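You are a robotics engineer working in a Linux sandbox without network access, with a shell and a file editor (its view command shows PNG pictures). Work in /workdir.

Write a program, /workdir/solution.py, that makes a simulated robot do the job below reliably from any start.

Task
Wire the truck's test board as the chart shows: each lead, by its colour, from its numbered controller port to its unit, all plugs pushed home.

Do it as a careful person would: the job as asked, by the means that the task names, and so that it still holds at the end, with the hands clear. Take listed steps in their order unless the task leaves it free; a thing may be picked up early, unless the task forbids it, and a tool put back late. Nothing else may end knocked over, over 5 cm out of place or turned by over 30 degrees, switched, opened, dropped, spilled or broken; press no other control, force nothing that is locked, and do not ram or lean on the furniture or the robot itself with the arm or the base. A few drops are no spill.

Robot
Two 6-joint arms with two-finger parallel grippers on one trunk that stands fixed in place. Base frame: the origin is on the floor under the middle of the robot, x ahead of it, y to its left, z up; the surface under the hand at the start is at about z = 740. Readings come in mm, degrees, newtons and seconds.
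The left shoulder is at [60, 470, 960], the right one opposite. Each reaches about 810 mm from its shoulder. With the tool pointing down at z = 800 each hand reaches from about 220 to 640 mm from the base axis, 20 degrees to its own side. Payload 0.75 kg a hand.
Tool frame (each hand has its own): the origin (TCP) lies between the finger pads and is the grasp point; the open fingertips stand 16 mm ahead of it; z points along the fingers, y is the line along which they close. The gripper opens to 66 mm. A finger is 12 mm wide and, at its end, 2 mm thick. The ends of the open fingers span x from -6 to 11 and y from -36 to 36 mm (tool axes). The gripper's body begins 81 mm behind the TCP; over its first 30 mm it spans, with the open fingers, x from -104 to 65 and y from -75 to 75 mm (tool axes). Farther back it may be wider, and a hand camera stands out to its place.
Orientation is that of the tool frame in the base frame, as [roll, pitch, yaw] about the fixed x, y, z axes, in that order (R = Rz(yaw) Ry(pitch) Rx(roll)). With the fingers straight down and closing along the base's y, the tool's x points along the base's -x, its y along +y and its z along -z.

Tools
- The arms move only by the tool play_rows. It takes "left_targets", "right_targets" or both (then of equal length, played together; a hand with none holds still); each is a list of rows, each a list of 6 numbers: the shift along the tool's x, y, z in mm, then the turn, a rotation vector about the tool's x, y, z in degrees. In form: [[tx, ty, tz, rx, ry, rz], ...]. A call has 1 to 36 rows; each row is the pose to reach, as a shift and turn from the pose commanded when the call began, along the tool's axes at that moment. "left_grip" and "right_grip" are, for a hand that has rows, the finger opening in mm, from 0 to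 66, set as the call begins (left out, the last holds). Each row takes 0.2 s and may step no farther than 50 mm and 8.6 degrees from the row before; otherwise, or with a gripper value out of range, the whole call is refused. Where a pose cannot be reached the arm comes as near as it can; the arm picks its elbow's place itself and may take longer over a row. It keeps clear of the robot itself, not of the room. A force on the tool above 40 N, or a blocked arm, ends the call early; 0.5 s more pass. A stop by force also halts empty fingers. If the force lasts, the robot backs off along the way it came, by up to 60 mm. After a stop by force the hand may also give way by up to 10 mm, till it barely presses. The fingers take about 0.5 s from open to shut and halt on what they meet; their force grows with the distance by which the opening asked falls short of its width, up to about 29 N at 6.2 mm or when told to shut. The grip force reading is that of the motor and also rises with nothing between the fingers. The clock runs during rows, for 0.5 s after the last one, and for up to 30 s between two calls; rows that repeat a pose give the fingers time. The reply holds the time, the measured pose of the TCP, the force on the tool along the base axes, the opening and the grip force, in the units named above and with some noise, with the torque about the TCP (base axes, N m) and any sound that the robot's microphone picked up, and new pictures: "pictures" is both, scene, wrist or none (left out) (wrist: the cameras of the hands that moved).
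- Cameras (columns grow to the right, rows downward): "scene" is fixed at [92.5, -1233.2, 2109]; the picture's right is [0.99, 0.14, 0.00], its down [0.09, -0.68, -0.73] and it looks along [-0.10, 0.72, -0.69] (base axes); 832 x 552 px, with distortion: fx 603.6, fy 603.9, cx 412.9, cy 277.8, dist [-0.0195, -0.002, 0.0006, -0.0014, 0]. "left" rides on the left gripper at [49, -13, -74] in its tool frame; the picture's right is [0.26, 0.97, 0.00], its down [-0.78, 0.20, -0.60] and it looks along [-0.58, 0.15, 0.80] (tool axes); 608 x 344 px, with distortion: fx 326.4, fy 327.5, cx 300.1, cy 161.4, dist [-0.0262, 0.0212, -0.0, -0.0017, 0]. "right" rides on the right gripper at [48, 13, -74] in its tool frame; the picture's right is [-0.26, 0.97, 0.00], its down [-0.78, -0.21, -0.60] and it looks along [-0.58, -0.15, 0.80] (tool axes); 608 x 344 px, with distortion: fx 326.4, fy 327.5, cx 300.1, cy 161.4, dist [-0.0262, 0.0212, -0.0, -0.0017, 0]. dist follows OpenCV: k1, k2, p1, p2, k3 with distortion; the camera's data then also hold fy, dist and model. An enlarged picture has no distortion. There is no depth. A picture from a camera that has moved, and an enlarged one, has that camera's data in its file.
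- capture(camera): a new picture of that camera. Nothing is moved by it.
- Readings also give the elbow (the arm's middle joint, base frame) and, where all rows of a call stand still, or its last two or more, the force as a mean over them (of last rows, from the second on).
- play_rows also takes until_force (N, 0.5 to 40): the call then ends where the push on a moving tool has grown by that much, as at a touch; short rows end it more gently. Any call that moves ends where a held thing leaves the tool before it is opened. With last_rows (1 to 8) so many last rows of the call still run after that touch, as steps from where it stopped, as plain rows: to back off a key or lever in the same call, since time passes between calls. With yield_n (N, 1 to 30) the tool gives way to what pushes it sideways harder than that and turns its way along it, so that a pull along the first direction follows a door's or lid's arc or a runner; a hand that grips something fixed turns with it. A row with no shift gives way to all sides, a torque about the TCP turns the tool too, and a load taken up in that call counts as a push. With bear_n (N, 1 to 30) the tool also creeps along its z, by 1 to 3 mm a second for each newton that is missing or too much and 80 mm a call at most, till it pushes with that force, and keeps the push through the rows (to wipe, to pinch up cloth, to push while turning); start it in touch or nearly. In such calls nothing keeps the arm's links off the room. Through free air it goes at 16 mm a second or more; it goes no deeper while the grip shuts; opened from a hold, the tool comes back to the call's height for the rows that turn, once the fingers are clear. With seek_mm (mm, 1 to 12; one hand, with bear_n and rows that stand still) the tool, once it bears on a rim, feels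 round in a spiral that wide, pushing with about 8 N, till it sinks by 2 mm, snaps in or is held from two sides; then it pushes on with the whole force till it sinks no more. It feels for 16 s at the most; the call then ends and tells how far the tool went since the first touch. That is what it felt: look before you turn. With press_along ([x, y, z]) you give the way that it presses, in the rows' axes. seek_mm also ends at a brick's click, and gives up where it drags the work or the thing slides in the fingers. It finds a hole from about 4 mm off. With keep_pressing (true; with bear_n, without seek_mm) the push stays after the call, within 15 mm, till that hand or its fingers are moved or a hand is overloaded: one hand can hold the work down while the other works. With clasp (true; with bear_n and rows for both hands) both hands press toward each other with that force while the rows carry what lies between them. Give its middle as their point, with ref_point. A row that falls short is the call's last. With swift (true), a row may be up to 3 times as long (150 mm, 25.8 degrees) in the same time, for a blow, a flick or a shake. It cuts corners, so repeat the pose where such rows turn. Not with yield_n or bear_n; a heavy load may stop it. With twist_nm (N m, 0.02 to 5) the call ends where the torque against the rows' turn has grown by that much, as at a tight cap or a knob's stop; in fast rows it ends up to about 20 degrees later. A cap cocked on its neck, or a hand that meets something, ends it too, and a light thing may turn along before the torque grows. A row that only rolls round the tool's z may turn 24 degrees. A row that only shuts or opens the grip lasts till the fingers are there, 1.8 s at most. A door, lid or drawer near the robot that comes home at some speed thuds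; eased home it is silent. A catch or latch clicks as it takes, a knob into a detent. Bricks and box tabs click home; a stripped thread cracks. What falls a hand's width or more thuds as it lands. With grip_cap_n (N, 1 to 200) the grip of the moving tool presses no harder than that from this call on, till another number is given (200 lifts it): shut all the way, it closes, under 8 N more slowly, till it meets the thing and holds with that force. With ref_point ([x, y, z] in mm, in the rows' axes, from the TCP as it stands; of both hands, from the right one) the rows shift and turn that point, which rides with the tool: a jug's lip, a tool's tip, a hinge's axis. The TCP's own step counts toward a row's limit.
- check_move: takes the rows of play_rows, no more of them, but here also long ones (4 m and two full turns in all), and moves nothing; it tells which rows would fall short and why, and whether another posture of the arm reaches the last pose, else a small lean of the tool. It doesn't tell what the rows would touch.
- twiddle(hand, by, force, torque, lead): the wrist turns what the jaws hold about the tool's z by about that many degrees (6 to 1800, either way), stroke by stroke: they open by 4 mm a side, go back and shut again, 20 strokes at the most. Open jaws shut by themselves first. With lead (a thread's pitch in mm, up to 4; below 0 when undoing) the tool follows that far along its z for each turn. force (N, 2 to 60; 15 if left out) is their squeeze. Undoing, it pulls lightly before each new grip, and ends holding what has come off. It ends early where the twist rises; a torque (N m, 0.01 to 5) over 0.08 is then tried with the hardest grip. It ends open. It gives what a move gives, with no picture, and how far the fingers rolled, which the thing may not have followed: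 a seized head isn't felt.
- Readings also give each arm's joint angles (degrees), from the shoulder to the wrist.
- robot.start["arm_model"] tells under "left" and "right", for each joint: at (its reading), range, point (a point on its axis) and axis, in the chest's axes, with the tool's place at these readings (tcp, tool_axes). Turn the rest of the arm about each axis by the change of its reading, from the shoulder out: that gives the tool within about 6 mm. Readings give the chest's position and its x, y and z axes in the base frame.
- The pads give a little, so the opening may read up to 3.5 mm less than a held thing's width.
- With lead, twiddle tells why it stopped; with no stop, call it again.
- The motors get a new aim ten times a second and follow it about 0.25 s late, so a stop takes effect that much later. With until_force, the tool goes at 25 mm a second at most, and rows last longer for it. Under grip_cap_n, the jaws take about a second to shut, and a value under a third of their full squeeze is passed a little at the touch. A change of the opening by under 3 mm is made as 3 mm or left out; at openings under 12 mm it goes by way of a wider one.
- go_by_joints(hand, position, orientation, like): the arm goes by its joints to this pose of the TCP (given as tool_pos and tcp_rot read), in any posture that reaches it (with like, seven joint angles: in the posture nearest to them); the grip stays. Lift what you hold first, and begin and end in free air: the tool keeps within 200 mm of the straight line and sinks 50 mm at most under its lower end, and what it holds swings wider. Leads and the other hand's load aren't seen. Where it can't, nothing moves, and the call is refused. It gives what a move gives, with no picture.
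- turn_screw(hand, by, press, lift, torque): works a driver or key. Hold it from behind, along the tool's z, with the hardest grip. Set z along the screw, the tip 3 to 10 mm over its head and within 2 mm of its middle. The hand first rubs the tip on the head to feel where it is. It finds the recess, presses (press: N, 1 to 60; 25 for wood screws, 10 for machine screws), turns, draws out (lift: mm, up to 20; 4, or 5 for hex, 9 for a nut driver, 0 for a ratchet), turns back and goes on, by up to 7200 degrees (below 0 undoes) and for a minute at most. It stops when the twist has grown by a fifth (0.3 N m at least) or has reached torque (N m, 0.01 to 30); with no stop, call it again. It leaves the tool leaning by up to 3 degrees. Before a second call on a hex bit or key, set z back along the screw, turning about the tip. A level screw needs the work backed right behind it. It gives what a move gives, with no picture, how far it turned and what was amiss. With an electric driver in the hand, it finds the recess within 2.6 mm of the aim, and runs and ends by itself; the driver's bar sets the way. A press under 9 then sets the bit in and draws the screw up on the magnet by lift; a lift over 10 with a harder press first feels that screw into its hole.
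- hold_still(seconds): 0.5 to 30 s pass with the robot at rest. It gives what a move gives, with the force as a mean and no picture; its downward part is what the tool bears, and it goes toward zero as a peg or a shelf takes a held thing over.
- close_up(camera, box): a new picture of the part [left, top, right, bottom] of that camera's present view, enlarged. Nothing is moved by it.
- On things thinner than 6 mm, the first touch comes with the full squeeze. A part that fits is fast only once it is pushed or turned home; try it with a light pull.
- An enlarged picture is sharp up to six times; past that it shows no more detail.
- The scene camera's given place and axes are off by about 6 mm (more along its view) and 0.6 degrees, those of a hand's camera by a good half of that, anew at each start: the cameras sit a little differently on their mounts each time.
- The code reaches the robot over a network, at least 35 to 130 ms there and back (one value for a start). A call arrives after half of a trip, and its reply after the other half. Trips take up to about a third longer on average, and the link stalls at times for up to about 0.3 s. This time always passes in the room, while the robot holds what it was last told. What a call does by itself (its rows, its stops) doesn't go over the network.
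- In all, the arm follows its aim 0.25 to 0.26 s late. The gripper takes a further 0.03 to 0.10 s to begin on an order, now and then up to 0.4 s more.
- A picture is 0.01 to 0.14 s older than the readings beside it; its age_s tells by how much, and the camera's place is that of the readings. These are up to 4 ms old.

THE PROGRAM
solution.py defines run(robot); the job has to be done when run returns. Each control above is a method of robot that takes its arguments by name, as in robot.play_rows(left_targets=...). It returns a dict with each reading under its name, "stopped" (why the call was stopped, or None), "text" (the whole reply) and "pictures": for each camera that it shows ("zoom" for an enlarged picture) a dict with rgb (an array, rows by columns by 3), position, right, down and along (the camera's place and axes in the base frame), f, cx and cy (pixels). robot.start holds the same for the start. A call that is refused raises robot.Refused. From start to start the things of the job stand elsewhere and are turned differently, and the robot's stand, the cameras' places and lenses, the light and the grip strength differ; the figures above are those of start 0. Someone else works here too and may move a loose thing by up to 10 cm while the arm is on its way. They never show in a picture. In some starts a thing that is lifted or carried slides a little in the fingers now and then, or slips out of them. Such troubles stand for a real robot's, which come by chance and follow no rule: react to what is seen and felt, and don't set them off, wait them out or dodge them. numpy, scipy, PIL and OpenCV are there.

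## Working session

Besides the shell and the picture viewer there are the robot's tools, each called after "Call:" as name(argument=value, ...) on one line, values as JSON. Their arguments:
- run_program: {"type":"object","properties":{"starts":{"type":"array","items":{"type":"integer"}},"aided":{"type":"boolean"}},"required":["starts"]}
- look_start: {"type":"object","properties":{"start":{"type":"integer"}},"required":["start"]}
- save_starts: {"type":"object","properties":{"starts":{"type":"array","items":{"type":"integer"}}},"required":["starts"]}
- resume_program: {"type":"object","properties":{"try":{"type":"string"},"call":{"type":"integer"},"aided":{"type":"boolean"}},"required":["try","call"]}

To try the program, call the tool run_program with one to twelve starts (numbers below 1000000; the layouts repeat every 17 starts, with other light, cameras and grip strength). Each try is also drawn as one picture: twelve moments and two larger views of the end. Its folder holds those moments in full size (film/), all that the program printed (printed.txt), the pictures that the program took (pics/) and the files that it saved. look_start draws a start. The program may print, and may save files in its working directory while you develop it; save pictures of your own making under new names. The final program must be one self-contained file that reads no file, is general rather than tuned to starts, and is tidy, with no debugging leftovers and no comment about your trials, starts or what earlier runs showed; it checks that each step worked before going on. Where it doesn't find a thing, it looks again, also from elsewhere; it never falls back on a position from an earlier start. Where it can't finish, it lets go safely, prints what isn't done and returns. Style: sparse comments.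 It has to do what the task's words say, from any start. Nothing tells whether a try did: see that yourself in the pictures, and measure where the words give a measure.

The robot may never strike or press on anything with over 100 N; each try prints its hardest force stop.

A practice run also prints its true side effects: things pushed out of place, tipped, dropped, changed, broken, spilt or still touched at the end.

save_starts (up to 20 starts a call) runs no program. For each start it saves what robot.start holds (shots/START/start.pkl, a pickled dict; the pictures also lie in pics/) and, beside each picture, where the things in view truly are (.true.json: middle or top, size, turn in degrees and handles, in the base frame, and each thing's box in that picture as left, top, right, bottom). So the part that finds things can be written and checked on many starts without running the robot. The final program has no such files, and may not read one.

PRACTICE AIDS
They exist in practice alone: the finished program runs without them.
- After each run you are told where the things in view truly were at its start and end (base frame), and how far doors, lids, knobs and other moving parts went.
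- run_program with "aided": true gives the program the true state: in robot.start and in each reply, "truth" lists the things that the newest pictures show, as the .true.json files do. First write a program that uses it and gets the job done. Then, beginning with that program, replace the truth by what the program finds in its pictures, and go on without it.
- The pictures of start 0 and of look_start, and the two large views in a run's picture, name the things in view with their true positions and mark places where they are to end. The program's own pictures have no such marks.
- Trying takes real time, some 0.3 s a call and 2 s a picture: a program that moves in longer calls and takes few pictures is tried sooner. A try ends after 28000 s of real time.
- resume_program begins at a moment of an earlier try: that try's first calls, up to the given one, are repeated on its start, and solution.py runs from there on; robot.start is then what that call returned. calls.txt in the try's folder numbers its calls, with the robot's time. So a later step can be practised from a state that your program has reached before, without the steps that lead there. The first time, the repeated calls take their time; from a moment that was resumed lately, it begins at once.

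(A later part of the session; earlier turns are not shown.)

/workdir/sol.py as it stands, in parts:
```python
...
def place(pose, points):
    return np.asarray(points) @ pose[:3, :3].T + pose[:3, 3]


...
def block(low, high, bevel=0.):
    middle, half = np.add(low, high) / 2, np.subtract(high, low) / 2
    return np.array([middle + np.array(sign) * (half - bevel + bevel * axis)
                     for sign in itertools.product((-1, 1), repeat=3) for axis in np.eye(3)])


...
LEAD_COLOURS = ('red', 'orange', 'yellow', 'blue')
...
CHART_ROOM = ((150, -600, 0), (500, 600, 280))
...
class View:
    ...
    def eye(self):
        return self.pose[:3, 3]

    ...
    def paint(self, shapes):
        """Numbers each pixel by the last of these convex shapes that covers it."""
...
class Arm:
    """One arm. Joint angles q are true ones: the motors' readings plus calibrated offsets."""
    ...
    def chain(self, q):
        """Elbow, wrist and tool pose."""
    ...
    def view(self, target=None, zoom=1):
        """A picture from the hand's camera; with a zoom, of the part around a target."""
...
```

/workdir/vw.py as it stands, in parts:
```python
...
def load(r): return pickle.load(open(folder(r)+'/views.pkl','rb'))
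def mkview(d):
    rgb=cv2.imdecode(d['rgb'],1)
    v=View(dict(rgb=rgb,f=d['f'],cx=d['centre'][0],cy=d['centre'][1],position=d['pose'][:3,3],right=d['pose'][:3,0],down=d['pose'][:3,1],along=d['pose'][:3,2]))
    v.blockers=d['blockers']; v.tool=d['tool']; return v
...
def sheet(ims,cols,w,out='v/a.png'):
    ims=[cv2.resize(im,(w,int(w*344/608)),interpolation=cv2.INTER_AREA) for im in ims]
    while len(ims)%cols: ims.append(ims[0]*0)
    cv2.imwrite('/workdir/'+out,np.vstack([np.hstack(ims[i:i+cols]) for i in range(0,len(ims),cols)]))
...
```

```bash
cd /workdir; cat > t.py <<'E'
from vw import *
class L: pass
def mkarm(name):
    a=Arm.__new__(Arm); a.name=name; a.side=1 if name=='left' else -1; a.shoulder=np.array([60.,470.*a.side,960.]); return a
A={n:mkarm(n) for n in('left','right')}
def levers(a,q):
    def pts(q):
        e,w,p=a.chain(q); return np.array([e[2],w[2],p[2,3],(p[:3,3]-p[:3,2]*100)[2]])
    return np.array([(pts(q+d*.1)-pts(q))/np.radians(100) for d in np.eye(6)])
for run in ('017_start0','017_start2','017_start5'):
  D=pickle.load(open(f'runs/{run}/lags.pkl','rb'))
  for name in A:
    R=[d for d in D if d[0]==name]
    Lv=np.array([levers(A[name],d[1]) for d in R]); lag=np.array([d[2] for d in R]); tr=np.array([d[3] for d in R]); ls=np.array([d[4] for d in R])
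    out=[]
    for j in range(6):
      for sg in(-1,1):
        m=(tr[:,j]*sg>.8)&(ls[:,j]*sg>0.02)
        if m.sum()<6: continue
        g=Lv[m,j,3]*.5+Lv[m,j,1]*.5
        X=np.c_[np.ones(m.sum()),g] if j in(1,2,3,4) else np.ones((m.sum(),1))
        c=np.linalg.lstsq(X,lag[m,j],rcond=None)[0]
        out.append(f'j{j+1}{"+" if sg>0 else "-"} {c} sd {lag[m,j].std():.2f}>{(lag[m,j]-X@c).std():.2f}')
    print(run,name,len(R)); print('  '+'\n  '.join(' | '.join(out[i:i+4]) for i in range(0,len(out),4)))
E
python t.py
```

```text
017_start0 left 203
  j1- [0.17] sd 0.26>0.26 | j1+ [-0.19] sd 0.09>0.09 | j2- [ 0.07 -5.2 ] sd 0.65>0.23 | j2+ [-0.68 -1.87] sd 0.27>0.25
  j3- [1.03 1.18] sd 0.43>0.43 | j3+ [-0.22 -0.67] sd 0.25>0.25 | j4- [ 0.24 -1.38] sd 0.32>0.32 | j4+ [ -0.09 -14.71] sd 0.29>0.24
  j5- [ 0.21 -6.21] sd 0.26>0.24 | j5+ [-0.21 -6.85] sd 0.26>0.23 | j6- [0.18] sd 0.31>0.31 | j6+ [-0.17] sd 0.28>0.28
017_start0 right 229
  j1- [0.15] sd 0.25>0.25 | j1+ [-0.19] sd 0.11>0.11 | j2- [-0.06 -5.93] sd 0.57>0.20 | j2+ [-0.16 -0.85] sd 0.17>0.16
  j3- [ 0.24 -1.66] sd 0.32>0.31 | j3+ [-0.2  -0.54] sd 0.20>0.20 | j4- [ 0.11 -8.99] sd 0.31>0.30 | j4+ [ -0.11 -10.02] sd 0.23>0.20
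  j5- [ 0.15 -4.88] sd 0.23>0.21 | j5+ [-0.13 -3.15] sd 0.20>0.19 | j6- [0.16] sd 0.32>0.32 | j6+ [-0.16] sd 0.24>0.24
017_start2 left 104
  j1- [0.13] sd 0.21>0.21 | j1+ [-0.17] sd 0.09>0.09 | j2- [-0.22 -6.01] sd 0.72>0.27 | j2+ [-0.45 -1.42] sd 0.27>0.26
  j3- [ 0.59 -0.21] sd 0.24>0.24 | j3+ [-0.31 -0.58] sd 0.19>0.19 | j4- [  0.24 -10.09] sd 0.30>0.29 | j4+ [-0.17 -4.17] sd 0.22>0.21
  j5- [ 0.22 -3.38] sd 0.17>0.16 | j5+ [-0.11 -8.03] sd 0.23>0.18 | j6- [0.15] sd 0.22>0.22 | j6+ [-0.17] sd 0.24>0.24
017_start2 right 101
  j1- [0.13] sd 0.28>0.28 | j1+ [-0.12] sd 0.08>0.08 | j2- [ 0.01 -5.67] sd 0.69>0.17 | j2+ [-0.55 -1.63] sd 0.15>0.11
  j3- [ 0.68 -0.7 ] sd 0.21>0.21 | j3+ [-0.57 -1.66] sd 0.18>0.15 | j4- [ 0.24 -4.7 ] sd 0.34>0.33 | j4+ [-0.15 -8.99] sd 0.23>0.19
  j5- [ 0.12 -4.19] sd 0.20>0.19 | j5+ [-0.21 -2.55] sd 0.22>0.21 | j6- [0.24] sd 0.30>0.30 | j6+ [-0.2] sd 0.25>0.25
017_start5 left 60
  j1- [0.08] sd 0.26>0.26 | j1+ [-0.14] sd 0.08>0.08 | j2- [ 0.07 -5.28] sd 0.66>0.32 | j2+ [1.3  2.61] sd 0.29>0.27
  j3- [ 0.2  -1.92] sd 0.20>0.20 | j3+ [-0.07  0.43] sd 0.25>0.25 | j4- [0.34 5.46] sd 0.35>0.35 | j4+ [-0.07 -5.93] sd 0.21>0.19
  j5- [ 0.23 -6.7 ] sd 0.22>0.18 | j5+ [-0.28 -6.44] sd 0.21>0.18 | j6- [0.02] sd 0.33>0.33 | j6+ [-0.1] sd 0.22>0.22
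017_start5 right 71
  j1- [0.14] sd 0.17>0.17 | j1+ [-0.11] sd 0.07>0.07 | j2- [-0.21 -6.06] sd 0.76>0.15 | j2+ [-0.24 -1.02] sd 0.13>0.12
  j3- [ 0.74 -0.24] sd 0.17>0.17 | j3+ [-0.12 -0.04] sd 0.15>0.15 | j4- [  0.09 -17.95] sd 0.30>0.27 | j4+ [ -0.18 -11.01] sd 0.25>0.19
  j5- [ 0.23 -2.23] sd 0.16>0.15 | j5+ [-0.15 -5.99] sd 0.19>0.17 | j6- [0.27] sd 0.22>0.22 | j6+ [-0.25] sd 0.28>0.28
```

```bash
cd /workdir; cat >> t.py <<'E'
print()
allD=[]
for run in glob.glob('runs/01[78]_start*'):
  D=pickle.load(open(f'{run}/lags.pkl','rb'))
  for a,b in zip(D,D[1:]):
    if a[0]==b[0] and b[5]<14 and np.abs(b[1]-b[3]-a[1]).max()<.3 and np.abs(b[3]).max()<6:
        allD.append((a,b))
for j in range(6):
    same=[(b[2][j]-a[2][j],np.abs(a[3]).max()) for a,b in allD if a[3][j]*b[3][j]>0 and abs(a[3][j])>.15 and abs(b[3][j])>.15]
    same=np.array(same)
    if len(same)==0: continue
    s=same[same[:,1]<6,0]
    print(j+1,len(s),'slow-slow d lag: sd %.2f median abs %.2f'%(s.std(),np.median(np.abs(s))))
    for sg in (-1,1):
        x=np.array([b[2][j] for a,b in allD if b[3][j]*sg>.1])
        if len(x): print('    way',sg,len(x),np.percentile(x,[10,25,50,75,90]))
E
python t.py | sed -n '/^$/,$p'; awk '/^\[(12[2-9]|13[0-6])[] ]/' runs/018_start2/log.txt | grep -E "move|press|lower" | cut -c1-110
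```

```text
1 1 slow-slow d lag: sd 0.00 median abs 0.15
    way -1 6 [0.1  0.14 0.16 0.18 0.19]
    way 1 6 [-0.22 -0.2  -0.19 -0.19 -0.13]
2 16 slow-slow d lag: sd 0.12 median abs 0.08
    way -1 18 [2.28 2.45 2.89 2.99 3.05]
    way 1 24 [0.14 0.18 0.26 0.35 0.38]
3 7 slow-slow d lag: sd 0.15 median abs 0.15
    way -1 24 [0.58 0.6  0.69 0.76 0.86]
    way 1 13 [-0.19 -0.1  -0.02  0.06  0.19]
4 11 slow-slow d lag: sd 0.35 median abs 0.30
    way -1 25 [0.01 0.06 0.19 0.47 0.65]
    way 1 13 [-0.2  -0.14 -0.03  0.16  0.24]
5 8 slow-slow d lag: sd 0.16 median abs 0.15
    way -1 9 [-0.15  0.05  0.1   0.13  0.16]
    way 1 22 [-0.5  -0.46 -0.38 -0.25 -0.16]
6 13 slow-slow d lag: sd 0.30 median abs 0.32
    way -1 14 [-0.13 -0.01  0.16  0.25  0.33]
    way 1 27 [-0.44 -0.29 -0.09  0.04  0.12]
[122 v33] move True l [460. 241. 815.] err [ 0.5 -0.9  0.4]
[123 v33] move True l [460. 241. 809.] err [-0.2 -2.   0.6]
[124 v33] move True l [460. 241. 815.] err [-0.   0.8 -0.6]
[125 v33] move True l [460. 241. 809.] err [-0.1 -1.5  1. ]
[126 v33] move True l [460. 241. 815.] err [0.8 0.6 0.2]
[127 v33] move True l [460. 241. 809.] err [ 0.1 -0.7 -0. ]
[128 v33] move True l [460. 241. 801.] err [0.8 0.5 0.9]
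[129 v33] press 4 err [0.37 0.36 1.12] F [2.33, -2.38, 8.34] 10.9
[129] lower sunk 3.0 xy [1.15 0.84]
[132 v34] move True l [461. 242. 812.] err [ 0.1  0.6 -0.2]
[133 v34] move True l [471. 246. 812.] err [ 1.6 -1.2  1.5]
[134 v34] move True l [471. 246. 806.] err [-0.1 -0.4  0.5]
[135 v34] move True l [471. 246. 798.] err [0.4 0.7 1.9]
[136 v34] press 4 err [-0.09  0.7   0.12] F [0.08, -1.75, 8.75] 10.9
[136] lower sunk 3.0 xy [0.27 1.36]
```

```bash
cd /workdir; grep -E "v2[5-8]\]" runs/018_start5/log.txt | grep -E "find_plugs|survey" | cut -c1-230; python vw.py 018_start5 3 660 14-17 25-28 44
```

```text
[92 v25] find_plugs yellow(311,127,744 90 s0.90) blue(351,85,744 175 s0.78) orange(336,203,744 86 s0.68) red(383,183,744 95 s0.87)
[95 v26] find_plugs yellow(312,126,744 91 s0.85) yellow(318,-219,744 -93 s0.74) blue(352,84,744 172 s0.78) orange(315,-143,745 -104 s0.69) red(384,183,744 94 s0.87) red(412,-160,744 -83 s0.77)
[99 v27] find_plugs orange(316,-140,744 -88 s0.54) red(412,-159,744 -85 s0.84)
[102 v28] find_plugs yellow(312,126,744 90 s0.82) yellow(312,126,744 90 s0.83) blue(351,85,744 171 s0.79) orange(313,-140,744 -96 s0.68) orange(314,-134,744 -100 s0.56) orange(336,201,744 87 s0.54) red(411,-160,744 -84 s0.84) red(
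[102 v28] survey yellow(311,127,744 90 s0.90) red(384,183,744 94 s0.87) red(411,-160,744 -84 s0.84) blue(351,85,744 171 s0.79) yellow(318,-219,744 -93 s0.74) orange(315,-143,745 -104 s0.69) orange(336,203,744 86 s0.68)
```

View /workdir/v/a.png

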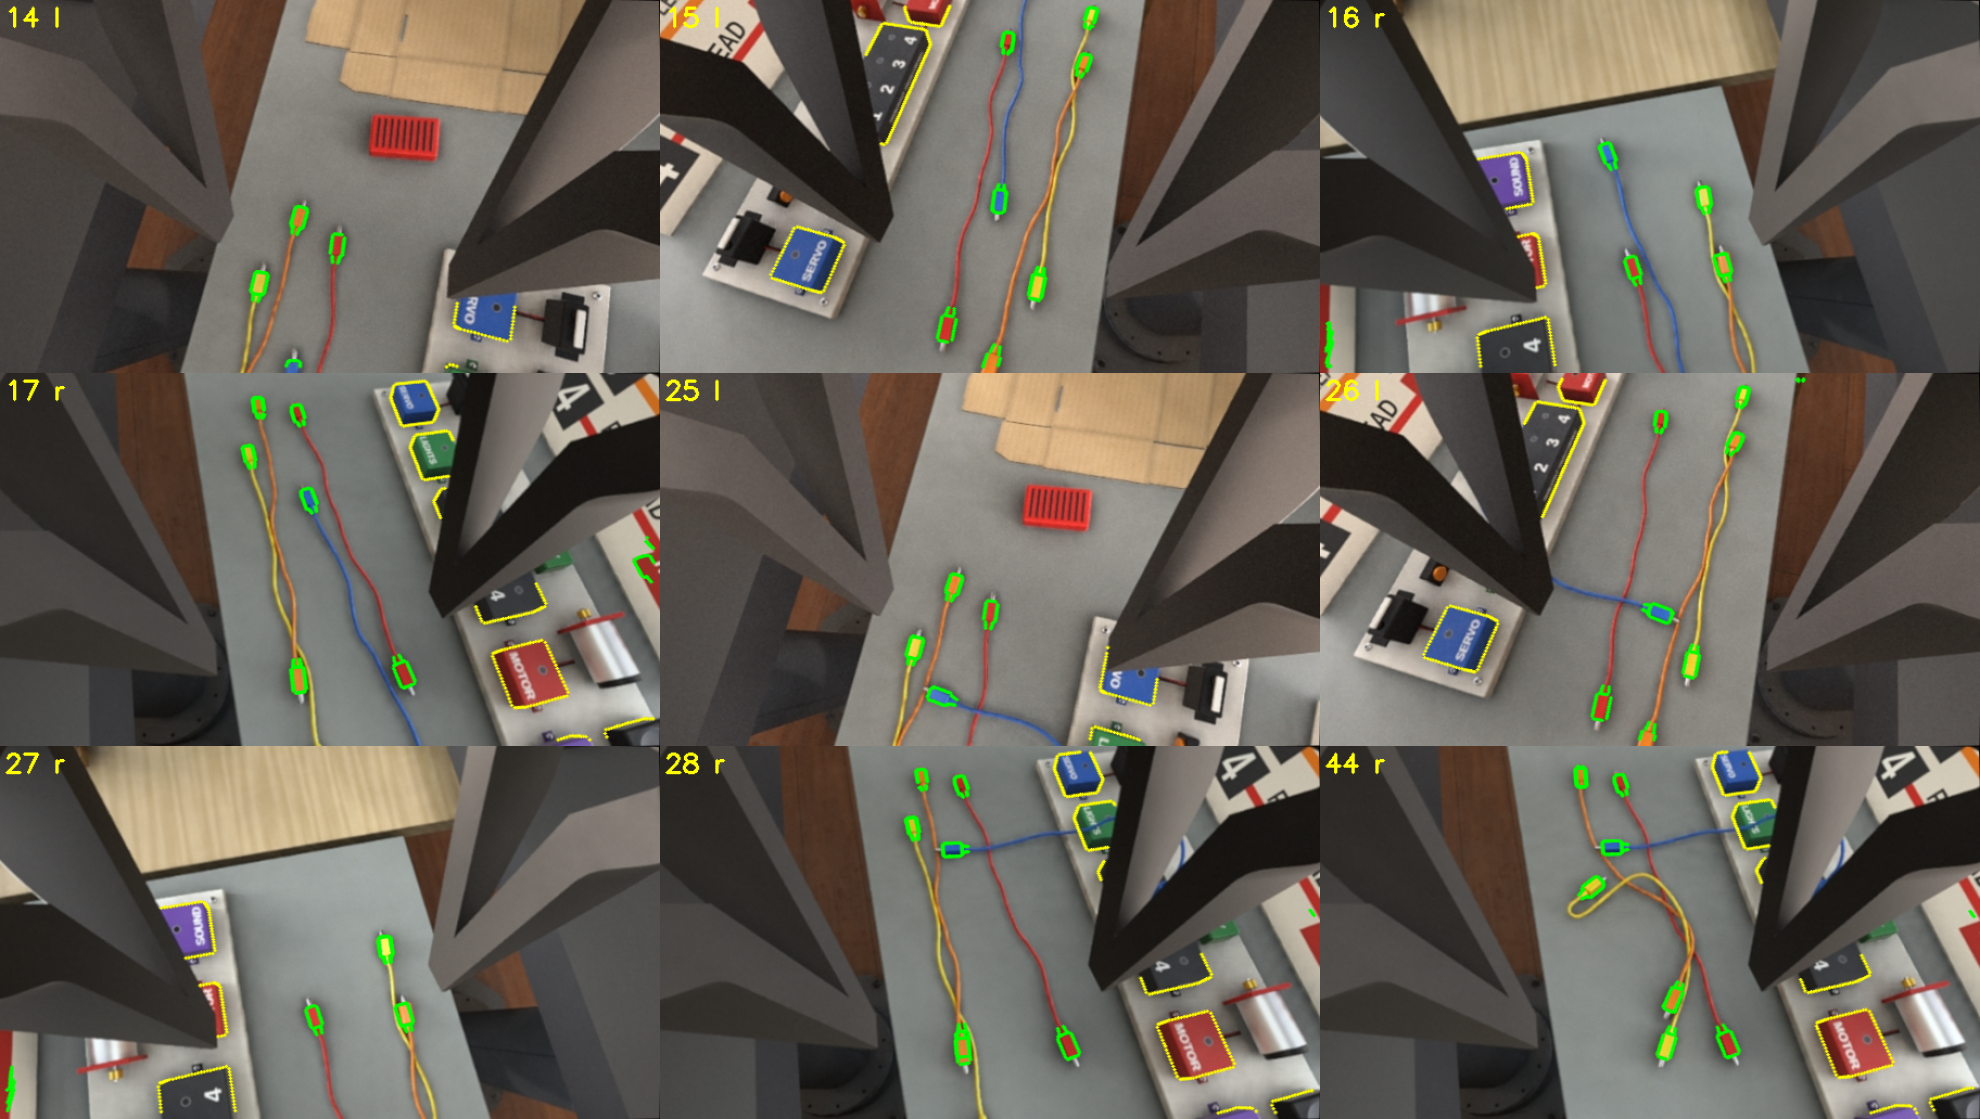

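```bash
cd /workdir; ls -d runs/01[1-3]*; cat > t.py <<'E'
from vw import *
def covers(view, hidden):
    free = view.paint(hidden + view.blockers) == 0
    parts = {}
    for colour in LEAD_COLOURS:
        _, labels, stats, _ = cv2.connectedComponentsWithStats((view.masks[colour] & free).astype(np.uint8))
        parts[colour] = labels * (stats[:, 4] > 60)[labels]
    pairs = []
    for upper, lower in itertools.permutations(LEAD_COLOURS, 2):
        for label in np.unique(parts[upper])[1:]:
            near = cv2.dilate((parts[upper] == label).astype(np.uint8), np.ones((7, 7))) > 0
            if np.count_nonzero(np.unique(parts[lower][near])) > 1:
                pairs.append((upper, lower))
    return pairs, parts
ims=[]
for run in sys.argv[1:]:
    V=load(run)
    for k in range(14,18):
        d=V[k]; v=mkview(d)
        hid=[place(d['board'],block((-75,-260,0),(75,260,40))),place(d['board'],block(*CHART_ROOM))]
        p,parts=covers(v,hid); print(run,k,p)
        if k in (15,17):
            im=v.rgb[...,::-1].copy()
            out=im//3
            for c,col in zip(LEAD_COLOURS,[(0,0,255),(0,128,255),(0,255,255),(255,100,0)]): out[parts[c]>0]=col
            ims+=[label(im,run),label(out,'')]
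sheet(ims,4,500)
E
python t.py 018_start0 018_start2 018_start5 $(ls runs | grep 013)
```

```text
runs/011_start2
runs/012_start0
runs/013_start11
runs/013_start14
runs/013_start2
runs/013_start5
runs/013_start7
018_start0 14 []
018_start0 15 []
018_start0 16 []
018_start0 17 []
018_start2 14 []
018_start2 15 []
018_start2 16 []
018_start2 17 []
018_start5 14 []
018_start5 15 []
018_start5 16 []
018_start5 17 []
013_start11 14 []
013_start11 15 []
013_start11 16 [('red', 'blue')]
013_start11 17 [('red', 'blue')]
013_start14 14 []
013_start14 15 []
013_start14 16 [('blue', 'red')]
013_start14 17 []
013_start2 14 []
013_start2 15 []
013_start2 16 []
013_start2 17 []
013_start5 14 []
013_start5 15 [('orange', 'yellow'), ('yellow', 'orange')]
013_start5 16 []
013_start5 17 [('orange', 'yellow'), ('yellow', 'orange')]
013_start7 14 []
013_start7 15 []
013_start7 16 [('yellow', 'orange')]
013_start7 17 []
```

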